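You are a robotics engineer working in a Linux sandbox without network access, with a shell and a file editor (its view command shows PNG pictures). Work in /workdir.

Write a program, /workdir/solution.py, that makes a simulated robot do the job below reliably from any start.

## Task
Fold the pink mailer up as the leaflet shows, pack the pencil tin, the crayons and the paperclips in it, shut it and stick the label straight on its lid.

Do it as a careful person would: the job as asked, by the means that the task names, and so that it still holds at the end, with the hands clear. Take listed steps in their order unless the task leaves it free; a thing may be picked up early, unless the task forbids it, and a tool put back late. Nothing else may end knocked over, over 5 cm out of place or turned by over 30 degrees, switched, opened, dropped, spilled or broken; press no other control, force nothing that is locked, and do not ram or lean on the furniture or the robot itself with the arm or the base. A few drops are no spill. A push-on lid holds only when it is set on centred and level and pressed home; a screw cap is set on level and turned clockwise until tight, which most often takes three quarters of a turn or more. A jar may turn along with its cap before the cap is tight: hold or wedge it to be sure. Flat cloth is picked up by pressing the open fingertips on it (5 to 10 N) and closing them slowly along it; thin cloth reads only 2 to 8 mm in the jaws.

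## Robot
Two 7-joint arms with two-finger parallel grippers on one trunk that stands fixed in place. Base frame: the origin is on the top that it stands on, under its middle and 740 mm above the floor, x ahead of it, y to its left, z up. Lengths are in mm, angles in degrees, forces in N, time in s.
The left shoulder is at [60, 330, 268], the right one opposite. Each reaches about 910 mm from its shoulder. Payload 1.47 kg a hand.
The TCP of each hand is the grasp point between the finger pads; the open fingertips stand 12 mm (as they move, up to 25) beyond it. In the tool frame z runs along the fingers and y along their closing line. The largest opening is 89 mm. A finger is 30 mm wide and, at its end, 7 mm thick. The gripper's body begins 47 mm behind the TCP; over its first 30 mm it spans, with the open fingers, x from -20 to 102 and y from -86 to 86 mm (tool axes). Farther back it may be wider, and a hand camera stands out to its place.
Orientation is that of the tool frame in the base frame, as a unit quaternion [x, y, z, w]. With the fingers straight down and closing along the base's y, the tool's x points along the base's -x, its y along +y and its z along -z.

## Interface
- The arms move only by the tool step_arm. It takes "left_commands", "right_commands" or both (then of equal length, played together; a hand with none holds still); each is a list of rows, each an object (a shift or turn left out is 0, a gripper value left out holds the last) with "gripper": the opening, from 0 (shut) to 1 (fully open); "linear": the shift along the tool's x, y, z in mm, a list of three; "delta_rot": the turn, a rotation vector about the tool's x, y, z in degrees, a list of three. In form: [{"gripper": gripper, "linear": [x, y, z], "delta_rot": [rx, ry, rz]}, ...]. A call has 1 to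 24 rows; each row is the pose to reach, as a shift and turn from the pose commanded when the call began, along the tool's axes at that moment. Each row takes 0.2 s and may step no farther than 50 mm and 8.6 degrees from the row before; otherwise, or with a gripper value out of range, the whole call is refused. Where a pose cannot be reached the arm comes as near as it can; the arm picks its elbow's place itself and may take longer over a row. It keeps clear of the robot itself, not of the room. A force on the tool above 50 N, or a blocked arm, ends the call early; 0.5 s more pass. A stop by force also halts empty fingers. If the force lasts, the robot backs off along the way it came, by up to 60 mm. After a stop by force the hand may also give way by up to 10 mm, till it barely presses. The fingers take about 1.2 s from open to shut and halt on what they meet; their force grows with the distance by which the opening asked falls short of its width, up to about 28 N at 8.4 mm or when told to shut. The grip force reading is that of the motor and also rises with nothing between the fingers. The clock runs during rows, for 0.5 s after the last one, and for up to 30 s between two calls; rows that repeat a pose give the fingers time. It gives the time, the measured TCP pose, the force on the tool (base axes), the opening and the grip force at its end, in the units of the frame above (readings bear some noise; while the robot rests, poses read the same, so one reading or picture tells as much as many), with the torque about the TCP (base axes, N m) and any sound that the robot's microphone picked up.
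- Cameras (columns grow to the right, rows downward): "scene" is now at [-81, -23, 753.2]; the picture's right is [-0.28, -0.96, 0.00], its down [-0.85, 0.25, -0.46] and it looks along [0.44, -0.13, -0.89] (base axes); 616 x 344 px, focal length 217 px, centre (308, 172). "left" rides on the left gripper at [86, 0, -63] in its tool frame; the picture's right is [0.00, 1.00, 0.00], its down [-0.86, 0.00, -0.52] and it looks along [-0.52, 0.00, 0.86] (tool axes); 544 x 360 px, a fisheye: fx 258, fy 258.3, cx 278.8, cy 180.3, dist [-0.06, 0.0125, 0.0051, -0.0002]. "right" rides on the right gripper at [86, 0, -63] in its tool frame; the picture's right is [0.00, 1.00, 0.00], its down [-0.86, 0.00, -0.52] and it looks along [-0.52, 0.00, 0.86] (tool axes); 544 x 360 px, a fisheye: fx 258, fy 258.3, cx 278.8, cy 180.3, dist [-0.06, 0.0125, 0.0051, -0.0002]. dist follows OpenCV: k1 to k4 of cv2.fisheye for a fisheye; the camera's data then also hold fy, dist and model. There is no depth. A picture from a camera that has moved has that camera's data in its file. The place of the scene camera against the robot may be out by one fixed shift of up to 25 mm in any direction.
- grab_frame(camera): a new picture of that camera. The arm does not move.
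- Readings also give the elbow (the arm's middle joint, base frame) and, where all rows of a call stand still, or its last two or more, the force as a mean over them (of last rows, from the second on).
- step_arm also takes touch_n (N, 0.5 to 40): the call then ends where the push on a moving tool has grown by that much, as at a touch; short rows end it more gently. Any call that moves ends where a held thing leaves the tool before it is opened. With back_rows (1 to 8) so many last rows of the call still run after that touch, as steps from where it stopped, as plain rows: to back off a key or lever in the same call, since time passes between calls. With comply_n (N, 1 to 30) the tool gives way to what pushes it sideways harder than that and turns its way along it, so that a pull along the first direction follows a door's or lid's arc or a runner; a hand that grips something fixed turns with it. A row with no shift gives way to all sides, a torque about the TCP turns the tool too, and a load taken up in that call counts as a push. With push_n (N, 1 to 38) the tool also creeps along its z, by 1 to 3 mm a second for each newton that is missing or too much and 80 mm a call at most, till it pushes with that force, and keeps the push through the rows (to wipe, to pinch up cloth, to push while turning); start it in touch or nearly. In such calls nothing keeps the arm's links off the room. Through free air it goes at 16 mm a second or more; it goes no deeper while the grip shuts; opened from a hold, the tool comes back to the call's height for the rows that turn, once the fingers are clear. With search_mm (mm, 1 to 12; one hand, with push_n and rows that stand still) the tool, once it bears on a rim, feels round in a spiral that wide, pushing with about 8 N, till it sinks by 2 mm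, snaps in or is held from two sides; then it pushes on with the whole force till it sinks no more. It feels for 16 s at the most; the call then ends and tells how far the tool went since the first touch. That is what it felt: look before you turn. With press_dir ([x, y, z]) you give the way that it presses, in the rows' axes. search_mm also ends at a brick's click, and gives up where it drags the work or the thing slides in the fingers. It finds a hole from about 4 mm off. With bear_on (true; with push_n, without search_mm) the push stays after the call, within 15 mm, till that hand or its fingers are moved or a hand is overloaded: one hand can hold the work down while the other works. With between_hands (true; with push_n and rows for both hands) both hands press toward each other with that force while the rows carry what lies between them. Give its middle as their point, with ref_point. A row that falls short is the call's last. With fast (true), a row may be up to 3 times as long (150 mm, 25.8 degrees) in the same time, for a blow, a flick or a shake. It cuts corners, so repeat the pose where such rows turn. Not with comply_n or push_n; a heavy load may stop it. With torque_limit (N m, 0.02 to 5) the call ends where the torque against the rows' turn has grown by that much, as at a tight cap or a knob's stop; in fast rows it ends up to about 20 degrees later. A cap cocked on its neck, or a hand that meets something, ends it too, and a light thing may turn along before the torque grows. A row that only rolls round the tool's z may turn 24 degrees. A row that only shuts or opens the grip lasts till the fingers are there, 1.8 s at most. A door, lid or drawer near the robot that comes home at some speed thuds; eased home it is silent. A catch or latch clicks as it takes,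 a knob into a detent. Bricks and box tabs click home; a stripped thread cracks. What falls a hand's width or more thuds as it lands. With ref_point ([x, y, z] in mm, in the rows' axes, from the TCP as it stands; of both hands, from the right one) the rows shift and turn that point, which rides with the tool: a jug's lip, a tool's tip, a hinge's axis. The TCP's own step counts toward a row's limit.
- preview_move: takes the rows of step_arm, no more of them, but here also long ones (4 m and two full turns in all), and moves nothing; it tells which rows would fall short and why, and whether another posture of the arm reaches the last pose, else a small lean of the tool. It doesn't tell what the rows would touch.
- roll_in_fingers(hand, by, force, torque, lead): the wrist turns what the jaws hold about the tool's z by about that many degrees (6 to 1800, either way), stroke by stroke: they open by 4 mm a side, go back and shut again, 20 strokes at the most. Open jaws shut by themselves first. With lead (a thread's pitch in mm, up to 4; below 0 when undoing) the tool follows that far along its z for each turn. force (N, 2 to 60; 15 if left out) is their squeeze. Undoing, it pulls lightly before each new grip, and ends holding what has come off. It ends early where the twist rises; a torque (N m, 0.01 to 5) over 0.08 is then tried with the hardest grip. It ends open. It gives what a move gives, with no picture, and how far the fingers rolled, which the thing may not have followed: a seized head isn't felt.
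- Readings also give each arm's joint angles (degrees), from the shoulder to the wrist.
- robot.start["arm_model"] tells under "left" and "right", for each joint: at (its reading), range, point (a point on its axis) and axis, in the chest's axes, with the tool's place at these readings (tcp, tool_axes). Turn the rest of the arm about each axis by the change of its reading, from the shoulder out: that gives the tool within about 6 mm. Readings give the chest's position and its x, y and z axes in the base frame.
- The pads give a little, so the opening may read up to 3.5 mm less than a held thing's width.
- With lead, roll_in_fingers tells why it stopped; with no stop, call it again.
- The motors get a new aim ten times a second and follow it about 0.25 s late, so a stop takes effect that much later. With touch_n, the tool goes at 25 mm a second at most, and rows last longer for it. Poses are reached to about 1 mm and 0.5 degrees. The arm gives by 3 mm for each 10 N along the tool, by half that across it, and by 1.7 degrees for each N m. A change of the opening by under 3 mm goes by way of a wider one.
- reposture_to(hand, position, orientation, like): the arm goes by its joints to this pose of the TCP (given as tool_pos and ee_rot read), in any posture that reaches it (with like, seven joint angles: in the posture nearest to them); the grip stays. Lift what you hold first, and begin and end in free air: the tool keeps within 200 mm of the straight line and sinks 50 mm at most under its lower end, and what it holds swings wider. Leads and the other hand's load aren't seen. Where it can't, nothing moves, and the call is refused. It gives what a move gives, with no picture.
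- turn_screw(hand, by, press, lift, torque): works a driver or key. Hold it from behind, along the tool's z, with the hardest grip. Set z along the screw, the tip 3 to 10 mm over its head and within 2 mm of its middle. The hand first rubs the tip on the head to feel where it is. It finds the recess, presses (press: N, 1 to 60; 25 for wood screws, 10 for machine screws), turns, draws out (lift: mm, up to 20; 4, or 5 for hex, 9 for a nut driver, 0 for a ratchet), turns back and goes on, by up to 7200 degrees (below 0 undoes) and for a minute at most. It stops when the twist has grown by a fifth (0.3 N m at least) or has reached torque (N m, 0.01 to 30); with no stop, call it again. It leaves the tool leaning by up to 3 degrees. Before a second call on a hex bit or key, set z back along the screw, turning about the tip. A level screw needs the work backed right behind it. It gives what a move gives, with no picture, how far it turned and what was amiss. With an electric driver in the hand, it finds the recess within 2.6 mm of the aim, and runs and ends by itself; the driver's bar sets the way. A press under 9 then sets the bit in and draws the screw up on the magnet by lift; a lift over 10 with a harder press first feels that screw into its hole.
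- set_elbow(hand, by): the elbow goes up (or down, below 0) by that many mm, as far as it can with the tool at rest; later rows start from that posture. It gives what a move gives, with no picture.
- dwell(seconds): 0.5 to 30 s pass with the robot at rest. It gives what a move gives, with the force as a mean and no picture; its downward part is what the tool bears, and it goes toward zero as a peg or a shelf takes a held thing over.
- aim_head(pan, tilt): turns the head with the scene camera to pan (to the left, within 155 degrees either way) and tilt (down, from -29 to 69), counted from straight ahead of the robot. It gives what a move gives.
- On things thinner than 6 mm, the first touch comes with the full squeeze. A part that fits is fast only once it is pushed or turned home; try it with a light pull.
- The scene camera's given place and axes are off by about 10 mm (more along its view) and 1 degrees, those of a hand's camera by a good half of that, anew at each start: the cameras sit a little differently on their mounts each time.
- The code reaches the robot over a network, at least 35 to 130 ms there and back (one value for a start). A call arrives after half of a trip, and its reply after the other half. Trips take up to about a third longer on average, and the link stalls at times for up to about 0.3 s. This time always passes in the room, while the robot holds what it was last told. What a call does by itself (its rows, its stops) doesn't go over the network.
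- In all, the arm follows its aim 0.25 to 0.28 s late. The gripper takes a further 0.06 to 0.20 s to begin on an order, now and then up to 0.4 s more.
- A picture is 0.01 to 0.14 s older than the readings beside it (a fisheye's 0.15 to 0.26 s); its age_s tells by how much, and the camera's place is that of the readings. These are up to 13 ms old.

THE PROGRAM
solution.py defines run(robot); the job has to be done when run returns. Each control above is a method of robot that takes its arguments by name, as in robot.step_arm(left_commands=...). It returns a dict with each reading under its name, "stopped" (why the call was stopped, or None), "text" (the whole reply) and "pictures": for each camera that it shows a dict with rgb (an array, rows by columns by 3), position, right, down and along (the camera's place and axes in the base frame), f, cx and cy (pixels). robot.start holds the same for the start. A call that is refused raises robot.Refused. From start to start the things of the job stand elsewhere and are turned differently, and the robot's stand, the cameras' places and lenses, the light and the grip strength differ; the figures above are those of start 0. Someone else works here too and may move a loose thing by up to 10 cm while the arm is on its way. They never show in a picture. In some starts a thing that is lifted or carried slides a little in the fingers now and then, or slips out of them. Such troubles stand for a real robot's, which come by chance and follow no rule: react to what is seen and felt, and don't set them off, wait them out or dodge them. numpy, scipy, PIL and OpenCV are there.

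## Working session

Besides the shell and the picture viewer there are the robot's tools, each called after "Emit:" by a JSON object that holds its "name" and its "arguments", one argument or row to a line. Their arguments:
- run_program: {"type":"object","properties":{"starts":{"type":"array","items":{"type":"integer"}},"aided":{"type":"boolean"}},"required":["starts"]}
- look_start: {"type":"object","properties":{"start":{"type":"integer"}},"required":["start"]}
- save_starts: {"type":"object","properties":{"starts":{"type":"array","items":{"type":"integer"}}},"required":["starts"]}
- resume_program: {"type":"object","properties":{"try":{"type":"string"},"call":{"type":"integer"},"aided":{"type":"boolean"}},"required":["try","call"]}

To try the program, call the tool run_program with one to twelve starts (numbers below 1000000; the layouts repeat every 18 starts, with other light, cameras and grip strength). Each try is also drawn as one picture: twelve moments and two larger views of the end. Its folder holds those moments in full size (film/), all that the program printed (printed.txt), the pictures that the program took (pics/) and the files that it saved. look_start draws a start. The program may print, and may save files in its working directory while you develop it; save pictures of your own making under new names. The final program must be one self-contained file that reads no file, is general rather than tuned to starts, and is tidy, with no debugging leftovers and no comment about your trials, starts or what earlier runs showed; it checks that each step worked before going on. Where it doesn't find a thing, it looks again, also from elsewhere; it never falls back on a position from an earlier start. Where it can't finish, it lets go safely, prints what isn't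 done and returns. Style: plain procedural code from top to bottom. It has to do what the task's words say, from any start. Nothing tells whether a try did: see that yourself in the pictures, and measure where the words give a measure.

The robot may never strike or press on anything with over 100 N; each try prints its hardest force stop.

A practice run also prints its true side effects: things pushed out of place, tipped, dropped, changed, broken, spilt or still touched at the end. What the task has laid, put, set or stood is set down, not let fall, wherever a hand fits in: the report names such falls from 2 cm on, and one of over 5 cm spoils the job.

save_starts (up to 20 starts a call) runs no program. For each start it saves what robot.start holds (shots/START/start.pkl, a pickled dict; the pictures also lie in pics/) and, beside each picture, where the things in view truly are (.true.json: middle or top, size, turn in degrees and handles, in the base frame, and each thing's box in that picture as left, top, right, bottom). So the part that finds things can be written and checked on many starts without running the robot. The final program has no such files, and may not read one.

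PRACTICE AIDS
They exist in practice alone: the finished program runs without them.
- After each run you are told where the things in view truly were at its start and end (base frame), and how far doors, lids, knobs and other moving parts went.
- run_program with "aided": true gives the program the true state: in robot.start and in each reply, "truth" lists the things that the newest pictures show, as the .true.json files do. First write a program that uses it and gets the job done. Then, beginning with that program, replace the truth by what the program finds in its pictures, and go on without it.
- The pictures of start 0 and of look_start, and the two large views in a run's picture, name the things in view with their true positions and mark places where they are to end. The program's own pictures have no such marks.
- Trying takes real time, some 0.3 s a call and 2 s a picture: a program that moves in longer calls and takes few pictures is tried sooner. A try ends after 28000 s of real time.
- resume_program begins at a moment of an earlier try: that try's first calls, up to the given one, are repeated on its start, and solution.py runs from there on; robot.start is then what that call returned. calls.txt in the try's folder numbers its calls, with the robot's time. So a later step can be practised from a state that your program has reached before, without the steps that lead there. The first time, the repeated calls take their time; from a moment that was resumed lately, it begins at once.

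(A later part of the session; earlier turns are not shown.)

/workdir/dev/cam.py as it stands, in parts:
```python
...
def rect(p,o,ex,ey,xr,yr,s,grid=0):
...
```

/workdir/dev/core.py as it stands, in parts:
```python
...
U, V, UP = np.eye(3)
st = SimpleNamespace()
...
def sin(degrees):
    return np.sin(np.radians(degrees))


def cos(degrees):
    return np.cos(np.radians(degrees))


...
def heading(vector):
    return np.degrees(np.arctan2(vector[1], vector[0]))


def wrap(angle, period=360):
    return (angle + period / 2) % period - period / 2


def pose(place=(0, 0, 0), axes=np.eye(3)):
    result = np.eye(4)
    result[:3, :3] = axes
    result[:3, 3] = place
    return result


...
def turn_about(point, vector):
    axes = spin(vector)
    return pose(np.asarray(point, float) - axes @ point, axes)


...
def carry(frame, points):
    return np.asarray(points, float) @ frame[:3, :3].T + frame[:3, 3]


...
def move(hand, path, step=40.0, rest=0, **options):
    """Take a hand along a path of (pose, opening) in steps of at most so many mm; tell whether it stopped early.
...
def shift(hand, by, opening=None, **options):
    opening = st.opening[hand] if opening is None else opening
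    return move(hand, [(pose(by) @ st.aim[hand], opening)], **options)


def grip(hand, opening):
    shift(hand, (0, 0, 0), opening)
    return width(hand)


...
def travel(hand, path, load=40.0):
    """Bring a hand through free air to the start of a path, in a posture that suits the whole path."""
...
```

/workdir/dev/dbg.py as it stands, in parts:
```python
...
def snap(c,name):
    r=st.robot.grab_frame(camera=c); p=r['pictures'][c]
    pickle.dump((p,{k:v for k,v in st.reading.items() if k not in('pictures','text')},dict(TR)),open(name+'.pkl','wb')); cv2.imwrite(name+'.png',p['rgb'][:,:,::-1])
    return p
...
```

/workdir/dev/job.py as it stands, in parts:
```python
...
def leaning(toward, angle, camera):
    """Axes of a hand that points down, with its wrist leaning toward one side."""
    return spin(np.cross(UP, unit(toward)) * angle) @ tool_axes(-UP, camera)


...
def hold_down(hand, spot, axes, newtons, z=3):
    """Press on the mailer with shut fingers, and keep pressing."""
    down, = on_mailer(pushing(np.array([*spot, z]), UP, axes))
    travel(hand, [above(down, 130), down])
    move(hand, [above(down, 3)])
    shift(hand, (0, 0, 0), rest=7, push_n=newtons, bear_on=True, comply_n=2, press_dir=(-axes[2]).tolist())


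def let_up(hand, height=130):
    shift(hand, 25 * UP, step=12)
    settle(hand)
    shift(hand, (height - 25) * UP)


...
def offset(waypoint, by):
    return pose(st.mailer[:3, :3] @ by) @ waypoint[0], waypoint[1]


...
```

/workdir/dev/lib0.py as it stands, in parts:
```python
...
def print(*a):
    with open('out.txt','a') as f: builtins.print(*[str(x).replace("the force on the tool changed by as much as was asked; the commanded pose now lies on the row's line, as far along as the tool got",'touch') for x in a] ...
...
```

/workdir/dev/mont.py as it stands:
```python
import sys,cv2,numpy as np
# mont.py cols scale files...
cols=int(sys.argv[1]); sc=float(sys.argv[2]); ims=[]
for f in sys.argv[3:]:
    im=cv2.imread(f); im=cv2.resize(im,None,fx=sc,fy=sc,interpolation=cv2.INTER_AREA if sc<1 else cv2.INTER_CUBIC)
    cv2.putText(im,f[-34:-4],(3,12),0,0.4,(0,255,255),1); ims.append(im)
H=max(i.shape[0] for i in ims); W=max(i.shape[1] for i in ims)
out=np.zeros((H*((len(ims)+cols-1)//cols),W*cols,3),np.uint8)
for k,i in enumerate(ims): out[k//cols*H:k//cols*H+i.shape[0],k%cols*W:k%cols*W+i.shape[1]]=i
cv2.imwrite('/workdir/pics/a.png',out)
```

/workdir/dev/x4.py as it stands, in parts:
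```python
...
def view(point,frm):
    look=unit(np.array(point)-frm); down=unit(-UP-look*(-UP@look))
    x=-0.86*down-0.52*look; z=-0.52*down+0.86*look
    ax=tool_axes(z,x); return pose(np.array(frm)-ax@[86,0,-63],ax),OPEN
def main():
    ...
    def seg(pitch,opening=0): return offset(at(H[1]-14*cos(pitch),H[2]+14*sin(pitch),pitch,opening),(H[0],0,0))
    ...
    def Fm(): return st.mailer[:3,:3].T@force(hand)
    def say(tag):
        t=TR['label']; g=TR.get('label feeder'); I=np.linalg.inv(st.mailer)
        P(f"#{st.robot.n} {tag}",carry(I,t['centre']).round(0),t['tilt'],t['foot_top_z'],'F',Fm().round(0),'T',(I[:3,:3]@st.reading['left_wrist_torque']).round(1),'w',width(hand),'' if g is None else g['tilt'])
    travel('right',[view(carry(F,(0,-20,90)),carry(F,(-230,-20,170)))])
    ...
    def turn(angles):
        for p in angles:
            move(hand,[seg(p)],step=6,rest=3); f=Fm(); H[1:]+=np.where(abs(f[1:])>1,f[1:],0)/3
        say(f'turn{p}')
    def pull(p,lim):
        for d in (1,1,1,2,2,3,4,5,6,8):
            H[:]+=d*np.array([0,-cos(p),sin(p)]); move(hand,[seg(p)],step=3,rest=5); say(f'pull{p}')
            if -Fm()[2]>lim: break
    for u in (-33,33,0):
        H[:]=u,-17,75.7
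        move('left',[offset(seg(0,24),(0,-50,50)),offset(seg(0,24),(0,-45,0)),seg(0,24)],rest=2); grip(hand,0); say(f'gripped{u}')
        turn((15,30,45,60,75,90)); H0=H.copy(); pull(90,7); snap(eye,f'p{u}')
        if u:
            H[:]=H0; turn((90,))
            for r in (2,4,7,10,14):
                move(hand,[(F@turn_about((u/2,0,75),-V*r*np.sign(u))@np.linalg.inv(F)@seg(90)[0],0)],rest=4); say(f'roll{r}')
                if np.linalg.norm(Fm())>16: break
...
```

```bash
cd /workdir && for d in runs/052*; do echo $d; cut -c1-130 $d/out.txt; done; cd runs/052_start0; python ../../dev/mont.py 3 1 p-33.png r-33.png l-33.png r33.png l33.png p0.png
```

```text
runs/052_start0
#14 gripped-33 [ 0. -0. 75.] 0 [74.0, 76.0] F [-0.  0.  0.] T [-0.  -0.  -0.1] w 0.4 0
#20 turn90 [ 7.  4. 92.] 0 [74.0, 109.0] F [-3.  1. -1.] T [ 0.   0.2 -0. ] w 0.4 0
#21 pull90 [ 7.  4. 92.] 1 [74.0, 110.0] F [-3.  1. -1.] T [ 0.   0.2 -0. ] w 0.4 0
#22 pull90 [ 7.  4. 93.] 4 [74.0, 113.0] F [-1. -0. -0.] T [0. 0. 0.] w 0.4 0
#23 pull90 [ 8.  3. 94.] 6 [75.0, 113.0] F [-1.  0. -0.] T [-0.  0.  0.] w 0.4 0
#24 pull90 [ 8.  3. 95.] 10 [75.0, 115.0] F [-0.  0.  0.] T [ 0.  0. -0.] w 0.4 0
#25 pull90 [ 8.  3. 96.] 14 [75.0, 117.0] F [ 0. -0. -0.] T [-0.  0. -0.] w 0.4 0
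#26 pull90 [ 8.  3. 98.] 17 [75.0, 120.0] F [-0. -0. -0.] T [0. 0. 0.] w 0.4 0
#27 pull90 [ 7.  2. 99.] 20 [75.0, 124.0] F [ 0.  0. -0.] T [ 0. -0.  0.] w 0.4 0
#28 pull90 [  7.   2. 102.] 24 [75.0, 129.0] F [-0.  0. -0.] T [ 0. -0. -0.] w 0.4 0
#29 pull90 [  7.   2. 105.] 30 [75.0, 135.0] F [-0.  0. -0.] T [-0. -0. -0.] w 0.4 0
#30 pull90 [  6.   1. 109.] 37 [75.0, 143.0] F [-0.  0.  0.] T [0. 0. 0.] w 0.4 0
#32 turn90 [ 7.  4. 92.] 1 [75.0, 110.0] F [ 1. -1. -0.] T [ 0. -0. -0.] w 0.4 0
#33 roll2 [ 7.  4. 92.] 1 [74.0, 111.0] F [-0. -1. -0.] T [-0. -0. -0.] w 0.4 0
#34 roll4 [ 7.  4. 94.] 1 [75.0, 112.0] F [-1. -0. -0.] T [-0.   0.1 -0. ] w 0.4 0
#35 roll7 [ 7.  4. 94.] 2 [75.0, 114.0] F [-0.  0.  0.] T [ 0.  0. -0.] w 0.4 0
#36 roll10 [ 7.  4. 95.] 1 [75.0, 115.0] F [-0.  0. -0.] T [ 0.  0. -0.] w 0.4 0
#37 roll14 [ 7.  4. 96.] 1 [75.0, 117.0] F [ 0. -1. -0.] T [-0.1  0.  -0.2] w 0.4 0
#42 left [ 0. -0. 75.] 0 [75.0, 76.0] F [0. 0. 0.] T [-0. -0.  0.] w 20.0 0
#44 gripped33 [ 0. -0. 75.] 0 [75.0, 76.0] F [-0. -0. -0.] T [-0.  0. -0.] w 0.5 0
#50 turn90 [-4.  7. 92.] 0 [75.0, 109.0] F [ 1. -1. -0.] T [-0.1 -0.1  0. ] w 0.5 0
#51 pull90 [-4.  7. 92.] 0 [75.0, 109.0] F [ 1. -2. -3.] T [-0.1 -0.1  0. ] w 0.5 0
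#52 pull90 [-4.  8. 93.] 3 [75.0, 111.0] F [ 2. -1. -1.] T [-0.  0.  0.] w 0.5 0
#53 pull90 [-4.  7. 94.] 5 [75.0, 112.0] F [0. 0. 0.] T [0. 0. 0.] w 0.5 0
#54 pull90 [-4.  7. 95.] 8 [75.0, 114.0] F [ 0. -0.  0.] T [-0.  0.  0.] w 0.5 0
#55 pull90 [-4.  7. 96.] 12 [75.0, 117.0] F [0. 0. 0.] T [-0.  0. -0.] w 0.5 0
#56 pull90 [-4.  7. 97.] 16 [75.0, 119.0] F [ 0.  0. -0.] T [ 0. -0.  0.] w 0.5 0
#57 pull90 [-4.  7. 99.] 20 [75.0, 124.0] F [-0.  0. -0.] T [-0. -0.  0.] w 0.5 0
#58 pull90 [ -4.   7. 102.] 24 [75.0, 128.0] F [ 0. -0.  0.] T [-0. -0.  0.] w 0.5 0
#59 pull90 [ -4.   7. 105.] 29 [75.0, 134.0] F [-0. -0. -0.] T [ 0. -0.  0.] w 0.5 0
#60 pull90 [ -4.   6. 109.] 36 [75.0, 142.0] F [-0.  0.  0.] T [0. 0. 0.] w 0.5 0
#62 turn90 [-5.  7. 92.] 0 [75.0, 109.0] F [-0.  1.  1.] T [-0. -0. -0.] w 0.5 0
#63 roll2 [-5.  7. 93.] 0 [75.0, 110.0] F [-2.  0.  1.] T [-0.   0.1  0. ] w 0.5 0
#64 roll4 [-5.  7. 93.] 0 [75.0, 111.0] F [-2.  0.  1.] T [ 0.   0.1 -0. ] w 0.5 0
#65 roll7 [-5.  7. 94.] 0 [75.0, 113.0] F [-1.  0.  1.] T [ 0.  0. -0.] w 0.5 0
#66 roll10 [-5.  7. 95.] 0 [75.0, 114.0] F [-0.  0. -0.] T [ 0.  0. -0.] w 0.5 0
#67 roll14 [-5.  7. 96.] 1 [75.0, 116.0] F [ 1. -2. -0.] T [-0.1 -0.  -0. ] w 0.5 0
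#72 left [-1. -0. 75.] 0 [75.0, 76.0] F [0. 0. 0.] T [-0. -0.  0.] w 20.0 0
#74 gripped0 [-1. -0. 75.] 0 [75.0, 76.0] F [-0.  0.  0.] T [-0.1  0.1  0. ] w 0.4 0
#80 turn90 [-1. -0. 92.] 0 [75.0, 109.0] F [ 0. -1. -3.] T [-0.1  0.1 -0. ] w 0.4 0
#81 pull90 [-1. -0. 92.] 0 [75.0, 109.0] F [-0. -1. -3.] T [-0.   0.   0.1] w 0.4 0
#82 pull90 [-1. -0. 92.] 0 [75.0, 109.0] F [ 0. -2. -6.] T [-0.   0.2 -0.1] w 0.4 0
#83 pull90 [-1. -0. 92.] 0 [75.0, 109.0] F [-0. -1. -6.] T [-0.   0.1 -0. ] w 0.4 0
#84 pull90 [ 0. -0. 92.] 0 [75.0, 110.0] F [  1.  -1. -10.] T [0.  0.1 0. ] w 0.4 0
end 140.2 real 175 cpu 1
```

```bash
cd /workdir && R=runs/052_start0; python dev/mont.py 3 1 $R/p-33.png $R/r-33.png $R/l-33.png $R/p33.png $R/l33.png $R/p0.png
```

```text
(no output)
```

View /workdir/pics/a.png

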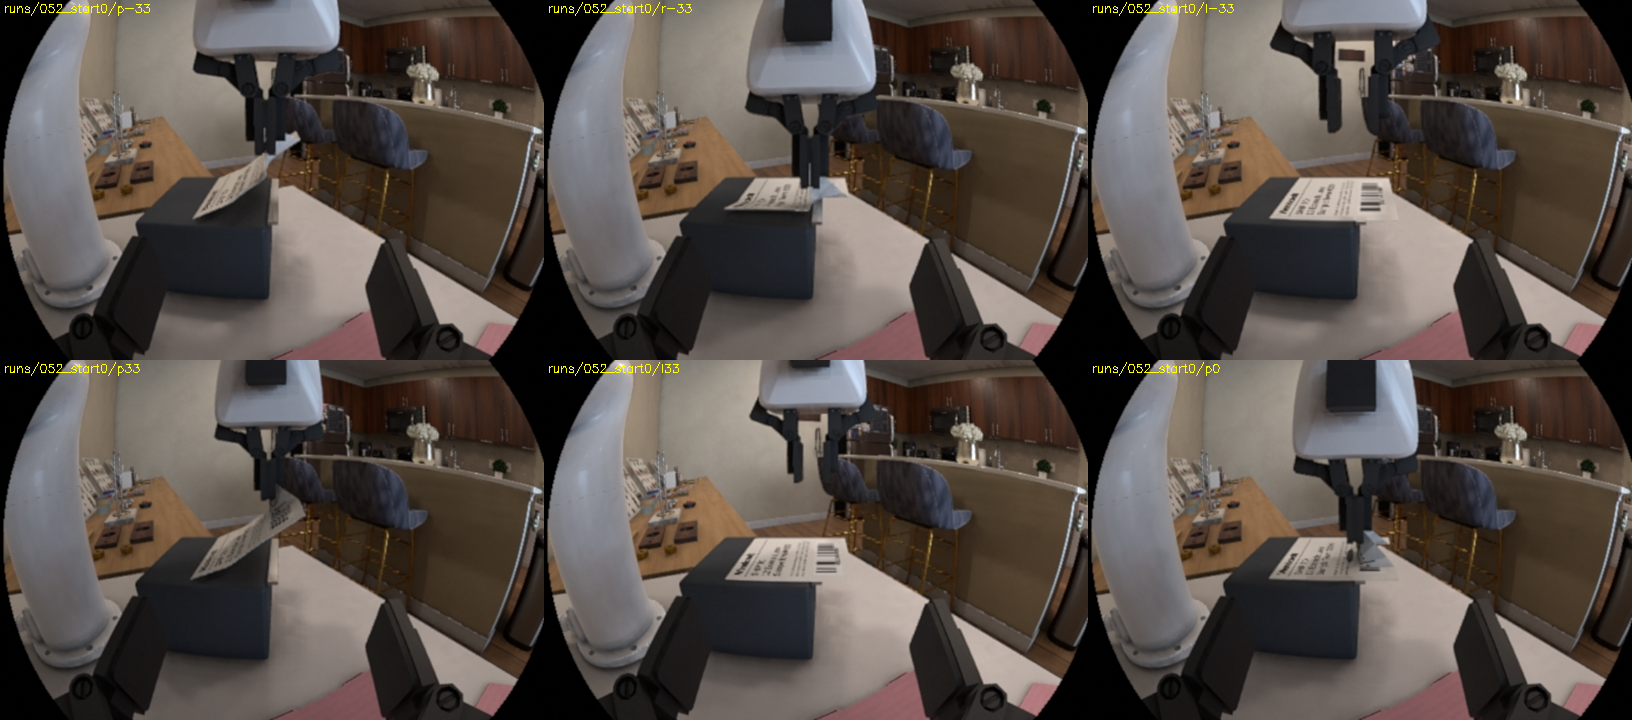

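```bash
cd /workdir && grep -l "leaflet" runs/*/solution.py 2>/dev/null | head; ls pics | head -40; find runs -name "*leaf*" | head
```

```text
runs/004_start15/solution.py
a.png
all0.png
all1.png
b.png
```

```bash
cd /workdir && ls runs/004_start15 runs/004_start15/pics | head -50; grep -n -B2 -A12 leaflet runs/004_start15/solution.py | cut -c1-160 | tail -20; cat dev/cam.py
```

```text
runs/004_start15:
calls.txt
film
film.png
pics
printed.txt
solution.py

runs/004_start15/pics:
000_left.json
000_left.png
000_right.json
000_right.png
000_scene.json
000_scene.png
002_right.json
002_right.png
006_left.json
006_left.png
008_left.json
008_left.png
010_left.json
010_left.png
012_left.json
012_left.png
014_left.json
014_left.png
016_left.json
016_left.png
4-    for t in robot.start['truth']: print(t)
5-    from scipy.spatial.transform import Rotation as R
6:    # look at the leaflet with the left hand camera
7-    r=robot.reposture_to(hand='right',position=[270,-464,150],orientation=[0,1,0,0])
8-    r=robot.grab_frame(camera='right')
9-    r=robot.reposture_to(hand='right',position=[250,-560,330],orientation=[0,1,0,0])
10-    q=(R.from_euler('y',-30,degrees=True)*R.from_quat([0,1,0,0])).as_quat()
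11-    for p in ([470,10,230],[470,-125,230],[470,-250,230],[420,-250,110],[420,-125,110],[420,10,110]):
12-        try:
13-            r=robot.reposture_to(hand='left',position=p,orientation=list(q))
14-        except robot.Refused as e: print(e)
15-        r=robot.grab_frame(camera='left')
16-    print(r.keys(), r['text'])
17-    r=robot.step_arm(left_commands=[{'linear':[0,0,-10]}])
18-    print(r.keys(), r['text'], r['pictures'].keys())
import numpy as np,cv2,pickle
def project(p,X):
    X=np.asarray(X,float); d=X-p['position']; x=d@p['right']; y=d@p['down']; z=d@p['along']
    if 'dist' in p:
        r=np.hypot(x,y)+1e-9; t=np.arctan2(r,z); k=p['dist']; td=t*(1+k[0]*t**2+k[1]*t**4+k[2]*t**6+k[3]*t**8)
        return np.stack([p['f']*td*x/r+p['cx'],p['fy']*td*y/r+p['cy']],-1)
    z=np.maximum(z,1e-3)
    return np.stack([p['f']*x/z+p['cx'],p['f']*y/z+p['cy']],-1)
def rect(p,o,ex,ey,xr,yr,s,grid=0):
    xs=np.arange(xr[0],xr[1],1/s); ys=np.arange(yr[0],yr[1],1/s)
    X=np.array(o,float)+xs[None,:,None]*np.array(ex,float)+ys[:,None,None]*np.array(ey,float)
    uv=project(p,X).astype(np.float32); im=cv2.remap(np.ascontiguousarray(p['rgb'][:,:,::-1]),uv[...,0],uv[...,1],cv2.INTER_CUBIC)
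    if grid:
        im=np.clip(255*(im/255.)**0.7*1.1,0,255).astype(np.uint8); ov=im.copy()
        for x in range(int(np.ceil(xr[0]/grid))*grid,xr[1],grid):
            c=int((x-xr[0])*s); cv2.line(ov,(c,0),(c,9999),(255,255,0),1); cv2.putText(im,str(x),(c+1,10),0,0.35,(0,255,255)); cv2.putText(ov,str(x),(c+1,10),0,0.35,(0,255,255))
        for y in range(int(np.ceil(yr[0]/grid))*grid,yr[1],grid):
            c=int((y-yr[0])*s); cv2.line(ov,(0,c),(9999,c),(255,255,0),1); cv2.putText(im,str(y),(0,c-1),0,0.35,(0,255,255)); cv2.putText(ov,str(y),(0,c-1),0,0.35,(0,255,255))
        im=cv2.addWeighted(im,0.75,ov,0.25,0)
    return im
```

```bash
cd /workdir && python dev/mont.py 1 1.6 runs/004_start15/pics/012_left.png
```

```text
(no output)
```

View /workdir/pics/a.png

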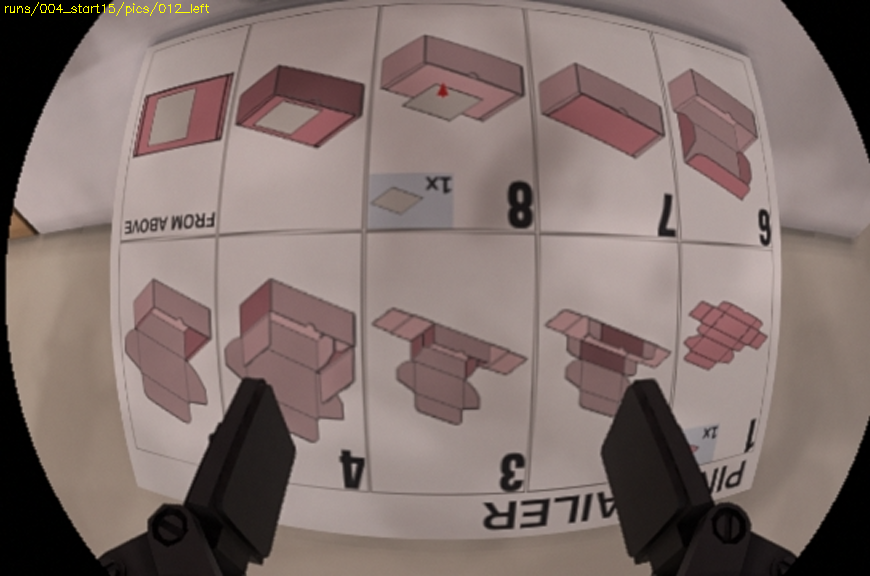

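```bash
cd /workdir && python - <<'E'
import json,cv2,numpy as np,sys
sys.path.insert(0,'dev'); from cam import *
out=[]
for n in ('012','016'):
    j=json.load(open(f'runs/004_start15/pics/{n}_left.json')); p={k:(np.array(v) if isinstance(v,list) else v) for k,v in j.items()}
    if 'position' not in p: print(j)
    p['rgb']=cv2.imread(f'runs/004_start15/pics/{n}_left.png')[:,:,::-1]
    out.append(rect(p,p['position']+200*p['along'],-p['right'],-p['down'],(-250,330),(0,200),2))
cv2.imwrite('pics/a.png',np.vstack(out))
E
```

```text
(no output)
```

View /workdir/pics/a.png

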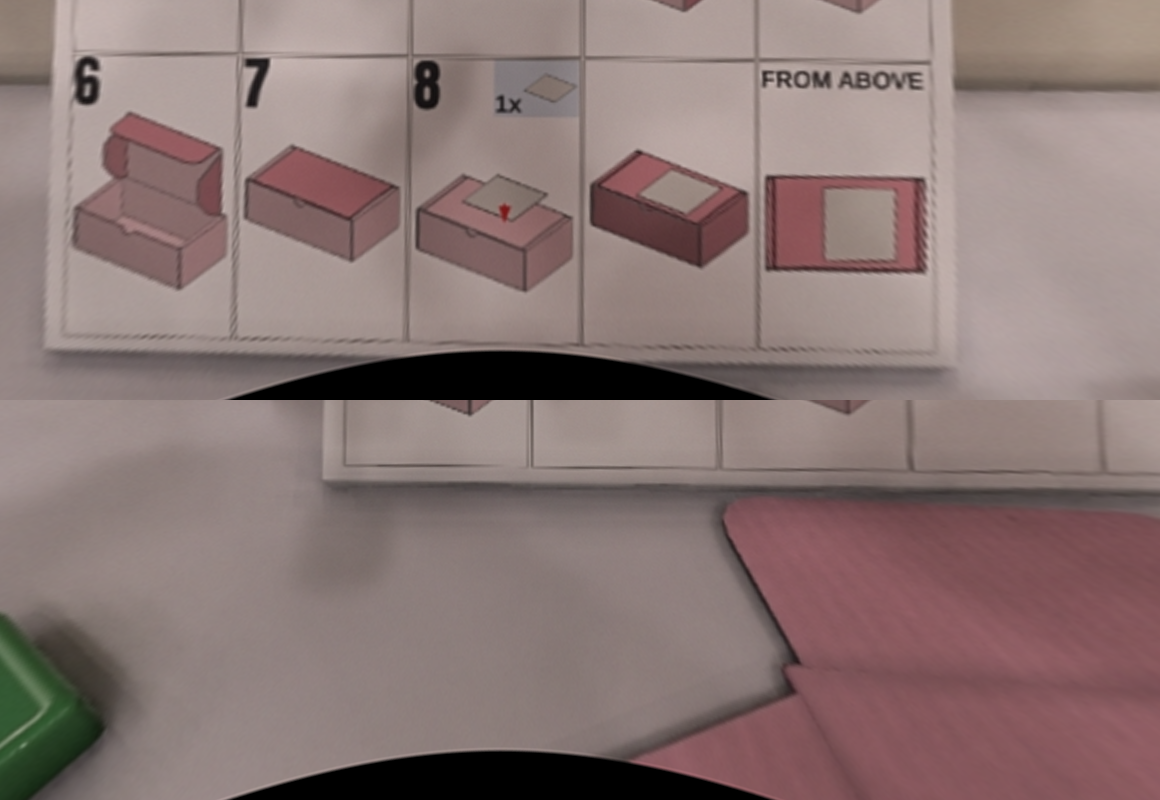

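```bash
cd /workdir && python - <<'E'
s=open('dev/x4.py').read()
i=s.index("    for u in (-33,33,0)")
s=s[:i].replace("t['tilt'],t['foot_top_z'],'F'","t['tilt'],round(wrap(t['yaw']-heading(st.mailer[:,0]))),t['foot_top_z'],'F'")+'''    var={-53:0,-67:1,-3:2,0:3}[int(st.robot.start['left_tool_pos'][1])]
    u=(-33,36)[var]; H[:]=u,-17,75.7
    move('left',[offset(seg(0,24),(0,-45,0)),seg(0,24)],rest=2); grip(hand,0); say(f'gripped{u}')
    if var==0:
        for p in (10,20,30,40,50,60,75,90):
            turn((p,)); H[2]+=2; move(hand,[seg(p)],rest=5); say('try')
            if np.linalg.norm(Fm())<1.5:
                H[2]+=3; move(hand,[seg(p)],rest=5); say('more')
                if np.linalg.norm(Fm())<1.5: break
                H[2]-=3
            H[2]-=2
    else:
        H[2]+=1; move(hand,[seg(p) for p in range(10,61,10)],rest=3); say('turned'); p=60
    H[2]+=15; move(hand,[seg(p)],step=4,rest=3); say('up')
    H[2]+=90; move(hand,[seg(p)],rest=3); snap(eye,'up'); say('up')
    H[1:]=-30,140; move(hand,[seg(20)],rest=5); snap(eye,'level'); snap(hand,'own'); say('level')
    st.mailer=M@pose((40,-55,0)); H[:]=u,-17,130; p=(35,60)[var]
    travel('right',[view(carry(st.mailer,(0,-10,10)),carry(st.mailer,(-230,-20,170)))])
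    travel('left',[seg(p),offset(seg(p),(0,0,-120)),offset(seg(80),(0,0,-120))]); say('over')
    for q in (p+8,p,p-6,p-12,p*.45,p*.25,3,0):
        H[1:]=50-67*cos(min(q,p)),4+67*sin(q); move(hand,[seg(p)],step=10,rest=3); say(f'down{q}')
    snap(eye,'laid')
    if var==0:
        for d in (1,2,3): H[0]+=d; move(hand,[seg(p)],step=10,rest=3); say(f'drag')
        H[0]-=6
    turn((p+10,70)); grip(hand,16); say('open'); move(hand,[offset(seg(70,16),(0,-15,40))],rest=5); snap(eye,'left'); say('left')
    hold_down(hand,(0,0),leaning(-V,0,U),8,4); say('pressed'); shift(hand,st.mailer[:3,0]*10,rest=3); say('rub'); let_up(hand); snap(eye,'end'); say('end')
'''
open('dev/x4.py','w').write(s)
E
./b core job dbg x4
```

```text
18:42:09
```

Emit:
{"name": "run_program", "arguments": {
  "starts": [0,18],
  "aided": true
}}

```text
start 0: the program ran to its end; ended at 105 s after 66 calls; force stops 0; side effects: none; picture: runs/053_start0/film.png
truly, at the start (base frame, mm): pink mailer middle [274.0, -97.0, 2.0], turned 91.0 degrees; pencil tin middle [30.0, -553.0, 8.0], turned -59.0 degrees; pink mailer inside top [270.0, -97.0, 3.0], turned 91.0 degrees; crayons middle [338.0, -481.0, 9.0], turned -88.0 degrees; paperclips middle [189.0, -430.0, 8.0], turned 61.0 degrees; label middle [266.0, 286.0, 75.0], turned 62.0 degrees; pink mailer front wall middle [376.0, -94.0, 2.0], turned to 0.0 degrees (shut 90.0, open 0.0); pink mailer right front ear middle [371.0, 39.0, 2.0], turned to -0.0 degrees (shut 90.0, open 0.0); pink mailer right outer wall middle [271.0, 49.0, 2.0], turned to -0.0 degrees (shut 90.0, open 0.0); pink mailer left front ear middle [378.0, -228.0, 2.0], turned to -0.0 degrees (shut 90.0, open 0.0); pink mailer right wall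 top middle [270.0, 90.0, 2.0], turned to 0.0 degrees (shut 90.0, open 0.0); pink mailer right inner wall middle [269.0, 130.0, 2.0], turned to 0.0 degrees (shut 90.0, open 0.0); pink mailer left outer wall middle [278.0, -243.0, 2.0], turned to -0.0 degrees (shut 90.0, open 0.0); pink mailer back wall middle [173.0, -100.0, 2.0], turned to -0.0 degrees (shut 90.0, open 0.0); pink mailer right back ear middle [171.0, 34.0, 2.0], turned to 0.0 degrees (shut 90.0, open 0.0); pink mailer left wall top middle [279.0, -284.0, 2.0], turned to 0.0 degrees (shut 90.0, open 0.0)
truly, at the end (base frame, mm): pink mailer middle [325.0, -99.0, 2.0], turned 88.0 degrees; pencil tin middle [30.0, -553.0, 8.0], turned -59.0 degrees; pink mailer inside top [321.0, -99.0, 3.0], turned 88.0 degrees; crayons middle [338.0, -481.0, 9.0], turned -88.0 degrees; paperclips middle [189.0, -430.0, 8.0], turned 61.0 degrees; label middle [378.0, -61.0, 3.0], turned 90.0 degrees; pink mailer left outer wall middle [319.0, -245.0, 2.0], turned to 0.3 degrees (shut 90.0, open 0.0); pink mailer left wall top middle [318.0, -286.0, 2.0], turned to -0.2 degrees (shut 90.0, open 0.0); pink mailer left front ear middle [420.0, -237.0, 2.0], turned to -0.0 degrees (shut 90.0, open 0.0); pink mailer left inner wall middle [316.0, -326.0, 2.0], turned to -0.3 degrees (shut 90.0, open 0.0); pink mailer left back ear middle [219.0, -229.0, 2.0], turned to 0.1 degrees (shut 90.0, open 0.0); pink mailer front wall middle [426.0, -103.0, 2.0], turned to 0.0 degrees (shut 90.0, open 0.0); pink mailer right outer wall middle [330.0, 47.0, 2.0], turned to 0.0 degrees (shut 90.0, open 0.0); pink mailer back wall middle [223.0, -95.0, 2.0], turned to 0.0 degrees (shut 90.0, open 0.0); pink mailer right back ear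 middle [230.0, 38.0, 2.0], turned to 0.3 degrees (shut 90.0, open 0.0); pink mailer right front ear middle [430.0, 31.0, 2.0], turned to 0.4 degrees (shut 90.0, open 0.0)
truly, parts that move: pink mailer front wall turns from 90 (shut) to 0 (open) degrees: 0 at the start, -0.7 to 0 on the way, 0 at the end; pink mailer right front ear turns from 90 (shut) to 0 (open) degrees: -0 at the start, -0 to 0.4 on the way, 0.4 at the end; pink mailer right outer wall turns from 90 (shut) to 0 (open) degrees: -0 at the start, -0.1 to 0.2 on the way, 0 at the end; pink mailer left front ear turns from 90 (shut) to 0 (open) degrees: -0 at the start, -0.5 to -0 on the way, -0 at the end; pink mailer right wall top turns from 90 (shut) to 0 (open) degrees: 0 at the start, 0 to 0.2 on the way, 0.2 at the end; pink mailer right inner wall turns from 90 (shut) to 0 (open) degrees: 0 at the start, 0 to 0 on the way, 0 at the end; pink mailer left outer wall turns from 90 (shut) to 0 (open) degrees: -0 at the start, -2.8 to 0.3 on the way, 0.3 at the end; pink mailer back wall turns from 90 (shut) to 0 (open) degrees: -0 at the start, -0 to 1 on the way, 0 at the end

start 18: the program ran to its end; ended at 79 s after 48 calls; force stops 0; side effects: order label on the floor; picture: runs/053_start18/film.png
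truly, at the start (base frame, mm): pink mailer middle [274.0, -97.0, 2.0], turned 91.0 degrees; pencil tin middle [30.0, -553.0, 8.0], turned -59.0 degrees; pink mailer inside top [270.0, -97.0, 3.0], turned 91.0 degrees; crayons middle [338.0, -481.0, 9.0], turned -88.0 degrees; paperclips middle [188.0, -430.0, 8.0], turned 61.0 degrees; label middle [266.0, 286.0, 75.0], turned 62.0 degrees; pink mailer front wall middle [376.0, -94.0, 2.0], turned to 0.0 degrees (shut 90.0, open 0.0); pink mailer right front ear middle [371.0, 39.0, 2.0], turned to -0.0 degrees (shut 90.0, open 0.0); pink mailer left front ear middle [378.0, -228.0, 2.0], turned to -0.0 degrees (shut 90.0, open 0.0); pink mailer right outer wall middle [271.0, 49.0, 2.0], turned to -0.0 degrees (shut 90.0, open 0.0); pink mailer right wall top middle [270.0, 90.0, 2.0], turned to 0.0 degrees (shut 90.0, open 0.0); pink mailer left outer wall middle [278.0, -243.0, 2.0], turned to -0.0 degrees (shut 90.0, open 0.0); pink mailer right inner wall middle [269.0, 130.0, 2.0], turned to 0.0 degrees (shut 90.0, open 0.0); pink mailer left wall top middle [279.0, -284.0, 2.0], turned to 0.0 degrees (shut 90.0, open 0.0); pink mailer back wall middle [173.0, -100.0, 2.0], turned to -0.0 degrees (shut 90.0, open 0.0); pink mailer right back ear middle [171.0, 34.0, 2.0], turned to 0.0 degrees (shut 90.0, open 0.0)
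truly, at the end (base frame, mm): pink mailer middle [280.0, -76.0, 5.0], turned 91.0 degrees; pencil tin middle [30.0, -553.0, 8.0], turned -59.0 degrees; pink mailer inside top [276.0, -76.0, 7.0], turned 91.0 degrees; crayons middle [338.0, -481.0, 9.0], turned -88.0 degrees; paperclips middle [188.0, -430.0, 8.0], turned 61.0 degrees; label middle [528.0, 106.0, -740.0], turned 174.0 degrees; pink mailer left front ear middle [382.0, -209.0, 5.0], turned to 0.0 degrees (shut 90.0, open 0.0); pink mailer left outer wall middle [282.0, -222.0, 4.0], turned to -2.3 degrees (shut 90.0, open 0.0); pink mailer left wall top middle [282.0, -263.0, 3.0], turned to 0.2 degrees (shut 90.0, open 0.0); pink mailer left inner wall middle [282.0, -303.0, 3.0], turned to 3.3 degrees (shut 90.0, open 0.0); pink mailer front wall middle [381.0, -75.0, 4.0], turned to -4.3 degrees (shut 90.0, open 0.0); pink mailer left back ear middle [181.0, -211.0, 4.0], turned to 0.0 degrees (shut 90.0, open 0.0); pink mailer right front ear middle [379.0, 59.0, 4.0], turned to 0.2 degrees (shut 90.0, open 0.0); pink mailer right outer wall middle [279.0, 70.0, 5.0], turned to -0.0 degrees (shut 90.0, open 0.0); pink mailer back wall middle [179.0, -77.0, 4.0], turned to 0.2 degrees (shut 90.0, open 0.0); pink mailer right wall top middle [278.0, 111.0, 5.0], turned to 0.3 degrees (shut 90.0, open 0.0)
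truly, parts that move: pink mailer front wall turns from 90 (shut) to 0 (open) degrees: 0 at the start, -7.7 to 0 on the way, -4.3 at the end; pink mailer right front ear turns from 90 (shut) to 0 (open) degrees: -0 at the start, -0 to 0.2 on the way, 0.2 at the end; pink mailer left front ear turns from 90 (shut) to 0 (open) degrees: -0 at the start, -1.4 to -0 on the way, 0 at the end; pink mailer right outer wall turns from 90 (shut) to 0 (open) degrees: -0 at the start, -1.5 to 0.1 on the way, -0 at the end; pink mailer right wall top turns from 90 (shut) to 0 (open) degrees: 0 at the start, 0 to 0.3 on the way, 0.3 at the end; pink mailer left outer wall turns from 90 (shut) to 0 (open) degrees: -0 at the start, -7.9 to -0 on the way, -2.3 at the end; pink mailer right inner wall turns from 90 (shut) to 0 (open) degrees: 0 at the start, 0 to 0 on the way, -0 at the end; pink mailer left wall top turns from 90 (shut) to 0 (open) degrees: 0 at the start, -0.9 to 0.2 on the way, 0.2 at the end
```

```bash
cd /workdir && for d in runs/053*; do echo $d; cut -c1-130 $d/out.txt | sed -E 's/ T \[[^]]*\]//; s/ +/ /g'; done; R=runs/053_start0; S=runs/053_start18; python dev/mont.py 3 0.9 $R/level.png $R/own.png $R/laid.png $S/up.png $S/laid.png $S/left.png
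```

```text
runs/053_start0
#14 gripped-33 [ 0. -0. 75.] 0 0 [74.0, 76.0] F [-0. -0. 0.] w 0.3 0
#15 turn10 [ 0. -0. 78.] 0 0 [74.0, 82.0] F [-2. -2. 1.] w 0.3 0
#16 try [ 0. -0. 78.] 0 0 [74.0, 82.0] F [-0. -0. -6.] w 0.3 0
#17 turn20 [ 0. -0. 81.] 0 0 [74.0, 87.0] F [-3. -1. 0.] w 0.3 0
#18 try [ 0. -0. 81.] 0 0 [74.0, 88.0] F [-0. -0. -4.] w 0.3 0
#19 turn30 [ 1. 0. 83.] 0 0 [74.0, 93.0] F [-2. -1. 1.] w 0.3 0
#20 try [ 1. 0. 83.] 0 0 [74.0, 93.0] F [-3. 1. -3.] w 0.3 0
#21 turn40 [ 1. 0. 86.] 0 0 [74.0, 97.0] F [-1. 2. 4.] w 0.3 0
#22 try [ 2. 1. 86.] 0 0 [74.0, 98.0] F [-0. -1. -6.] w 0.3 0
#23 turn50 [ 2. 1. 88.] 0 0 [74.0, 101.0] F [-1. 0. 0.] w 0.3 0
#24 try [ 3. 1. 88.] 0 0 [74.0, 102.0] F [-2. 0. -7.] w 0.3 0
#25 turn60 [ 4. 2. 90.] 0 0 [74.0, 105.0] F [-4. 2. 0.] w 0.3 0
#26 try [ 4. 2. 90.] 0 0 [74.0, 105.0] F [-5. -1. -6.] w 0.3 0
#27 turn75 [ 5. 3. 92.] 0 0 [75.0, 108.0] F [-5. 2. 3.] w 0.3 0
#28 try [ 5. 3. 92.] 0 0 [75.0, 109.0] F [-3. -3. -6.] w 0.3 0
#29 turn90 [ 7. 4. 93.] 0 0 [75.0, 110.0] F [-6. 1. -0.] w 0.3 0
#30 try [ 7. 4. 93.] 0 0 [75.0, 111.0] F [-4. -4. -6.] w 0.3 0
#31 up [ 7. 4. 100.] 20 1 [75.0, 125.0] F [ 0. 2. -8.] w 0.3 0
#33 up [ 0. -16. 163.] 88 0 [110.0, 215.0] F [-0. 0. 0.] w 0.3 0
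#36 level [ -1. -19. 121.] 41 -4 [84.0, 159.0] F [-0. 0. 0.] w 0.3 0
#39 over [ -1. -9. 111.] 51 -4 [68.0, 153.0] F [0. 0. 0.] w 0.3 0
#40 down43 [ 1. 11. 35.] 39 -1 [3.0, 68.0] F [-0. 0. -0.] w 0.3 0
#41 down35 [ 1. 13. 32.] 33 0 [3.0, 60.0] F [-0. -0. -0.] w 0.3 0
#42 down29 [ 1. 11. 29.] 28 0 [3.0, 54.0] F [-0. -0. 0.] w 0.3 0
#43 down23 [ 1. 8. 26.] 23 1 [3.0, 48.0] F [-0. 0. -0.] w 0.3 0
#44 down15.75 [ 1. 6. 22.] 16 1 [3.0, 40.0] F [-0. -0. -0.] w 0.3 0
#45 down8.75 [ 1. 5. 17.] 10 1 [3.0, 32.0] F [-0. 0. -0.] w 0.3 0
#46 down3 [ 1. 4. 14.] 3 1 [3.0, 25.0] F [ 0. -0. 0.] w 0.3 0
#47 down0 [-0. 4. 13.] 0 1 [3.0, 23.0] F [0. 0. 3.] w 0.3 0
#49 drag [ 1. 4. 13.] 0 1 [3.0, 23.0] F [-1. -1. 3.] w 0.3 0
#50 drag [ 3. 4. 13.] 0 2 [3.0, 23.0] F [-1. 0. 3.] w 0.3 0
#51 drag [ 6. 5. 13.] 0 2 [3.0, 23.0] F [-1. -0. 3.] w 0.3 0
#53 turn70 [ 0. 2. 19.] 0 0 [3.0, 36.0] F [-1. 1. 2.] w 0.3 0
#54 open [ 0. 2. 18.] 0 0 [3.0, 32.0] F [ 0. -0. 0.] w 15.9 0
#56 left [ 1. -20. 54.] 6 0 [34.0, 73.0] F [ 0. -0. -1.] w 15.9 0
 #58 STOP stopped (left hand): the held thing left the tool; the commanded pose is now the measured one
#62 pressed [-15. -50. 3.] 0 -2 [3.0, 4.0] F [1. 1. 7.] w 0.0 0
#63 rub [ -9. -50. 3.] 0 -2 [3.0, 4.0] F [-3. 1. 7.] w 0.0 0
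#66 end [ -7. -50. 3.] 0 -2 [3.0, 4.0] F [-0. 0. -1.] w 0.0 0
end 104.7 real 133 cpu 2
runs/053_start18
#14 gripped36 [ 0. -0. 75.] 0 0 [74.0, 76.0] F [-0. -0. 2.] w 0.5 0
#15 turned [-3. 6. 89.] 0 0 [74.0, 105.0] F [-6. -1. -0.] w 0.5 0
#16 up [-3. 13. 96.] 5 0 [78.0, 113.0] F [ -2. 5. -15.] w 0.5 5
#18 up [ 2. -14. 162.] 67 3 [114.0, 210.0] F [0. 0. 0.] w 0.5 0
#21 level [ 4. -23. 121.] 40 5 [85.0, 158.0] F [ 0. -0. -0.] w 0.5 0
#24 over [ 2. -13. 111.] 71 3 [62.0, 160.0] F [-1. -0. -0.] w 0.5 0
#25 down68 [ 3. 17. 51.] 95 1 [3.0, 99.0] F [-0. -0. 0.] w 0.5 0
#26 down60 [ 3. 15. 49.] 104 3 [3.0, 94.0] F [ 0. -0. -0.] w 0.5 0
#27 down54 [ 4. 12. 46.] 104 4 [3.0, 90.0] F [ 0. -0. 0.] w 0.5 0
#28 down48 [ 4. 16. 43.] 48 0 [3.0, 82.0] F [-0. -0. -0.] w 0.5 0
#29 down27.0 [ 4. 6. 34.] 30 -1 [3.0, 64.0] F [ 0. -1. 0.] w 0.5 0
#30 down15.0 [ 3. 3. 26.] 19 -1 [3.0, 50.0] F [ 0. -0. -0.] w 0.5 0
#31 down3 [ 2. 2. 19.] 4 -1 [3.0, 36.0] F [-0. -0. -0.] w 0.5 0
#32 down0 [ 2. 1. 18.] 0 -1 [3.0, 33.0] F [0. 1. 2.] w 0.5 0
#35 turn70 [ 2. -0. 19.] 0 -1 [3.0, 35.0] F [-0. -0. 0.] w 0.5 0
#36 open [ 2. -0. 18.] 0 -1 [3.0, 32.0] F [ 0. -0. 0.] w 15.7 0
#38 left [ 6. -23. 51.] 6 -2 [28.0, 74.0] F [-0. 0. -0.] w 15.7 0
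 #40 STOP stopped (left hand): the held thing left the tool; the commanded pose is now the measured one
 #42 EXTRA {'heard': 'thud'}
#44 pressed [ 156. -204. -740.] 0 82 [-740.0, -739.0] F [2. 1. 6.] w 0.2 0
#45 rub [ 156. -204. -740.] 0 82 [-740.0, -739.0] F [-2. 0. 4.] w 0.2 0
#48 end [ 156. -204. -740.] 0 82 [-740.0, -739.0] F [-1. -0. -0.] w 0.2 0
end 78.9 real 97 cpu 2
```

View /workdir/pics/a.png

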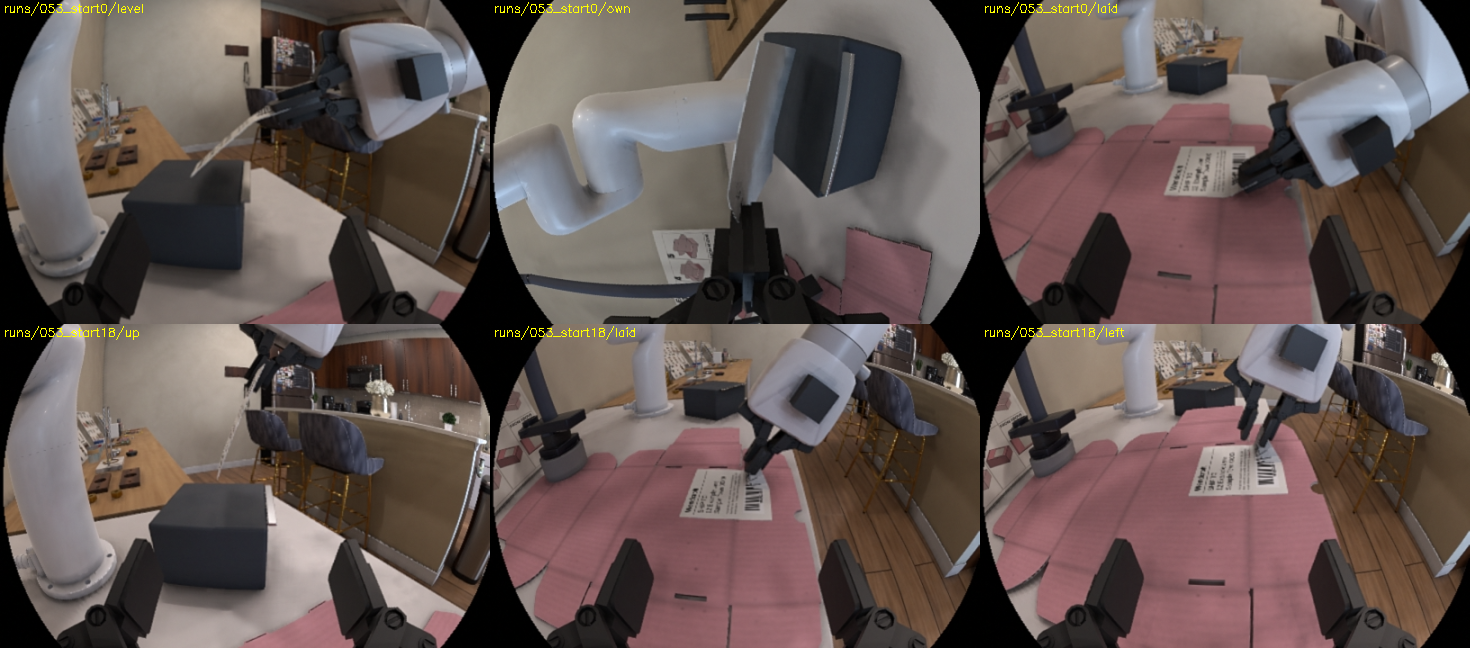

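```bash
cd /workdir && python - <<'E'
s=open('dev/x4.py').read()
i=s.index("    u=(-33,36)")
s=s[:i]+'''    u=(-35,35)[var]; H[:]=u,-17,75.7; p=(5,30)[var]
    def rolled(r,up=0): return pose(up*UP)@F@turn_about((np.sign(u)*16.7,0,75),-V*r*np.sign(u))@np.linalg.inv(F)@seg(p)[0],0
    move('left',[offset(seg(p,34),(0,-45,0)),seg(p,34)],rest=2); grip(hand,0); say(f'gripped{u}')
    for r in (4,10,20,30,45):
        move(hand,[rolled(r)],rest=4); say(f'roll{r}'); move(hand,[rolled(r,3)],rest=4); say('try')
        if np.linalg.norm(Fm())<1.5: break
    move(hand,[rolled(r,15)],step=4,rest=3); say('up'); move(hand,[rolled(r,50),rolled(0,100)],rest=3); snap(eye,'up'); say('up')
    st.mailer=M@pose((40,0,0)); H[:]=u,-17,130; p=(35,50)[var]
    travel('right',[view(carry(st.mailer,(0,-10,10)),carry(st.mailer,(-200,-20,200)))])
    travel('left',[seg(p),offset(seg(p),(0,0,-120)),offset(seg(80),(0,0,-120))]); snap(eye,'over'); say('over')
    for q in (p+8,p-12,p*.45,p*.25,3,0):
        H[1:]=50-67*cos(min(q,p)),4+67*sin(q); move(hand,[seg(p)],step=10,rest=3); snap(eye,f'd{q}'); say(f'down{q}')
    hold_down(eye,(0,8),leaning(-U+.3*V,40,-U),10,4); say('held')
    grip(hand,10); say('open')
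    for d in (2,4,7,11,16,22,30,45):
        way=np.array([0,-cos(p),sin(p)]) if var==0 else np.array([0,-1,0])
        move(hand,[offset(seg(p,10),d*way)],step=4,rest=4); say(f'out{d}')
    move(hand,[offset(seg(p,10),(0,-60,100))]); say('away')
    let_up(eye); snap(eye,'end'); say('end')
'''
open('dev/x4.py','w').write(s)
E
./b core job dbg x4
```

```text
18:48:16
```

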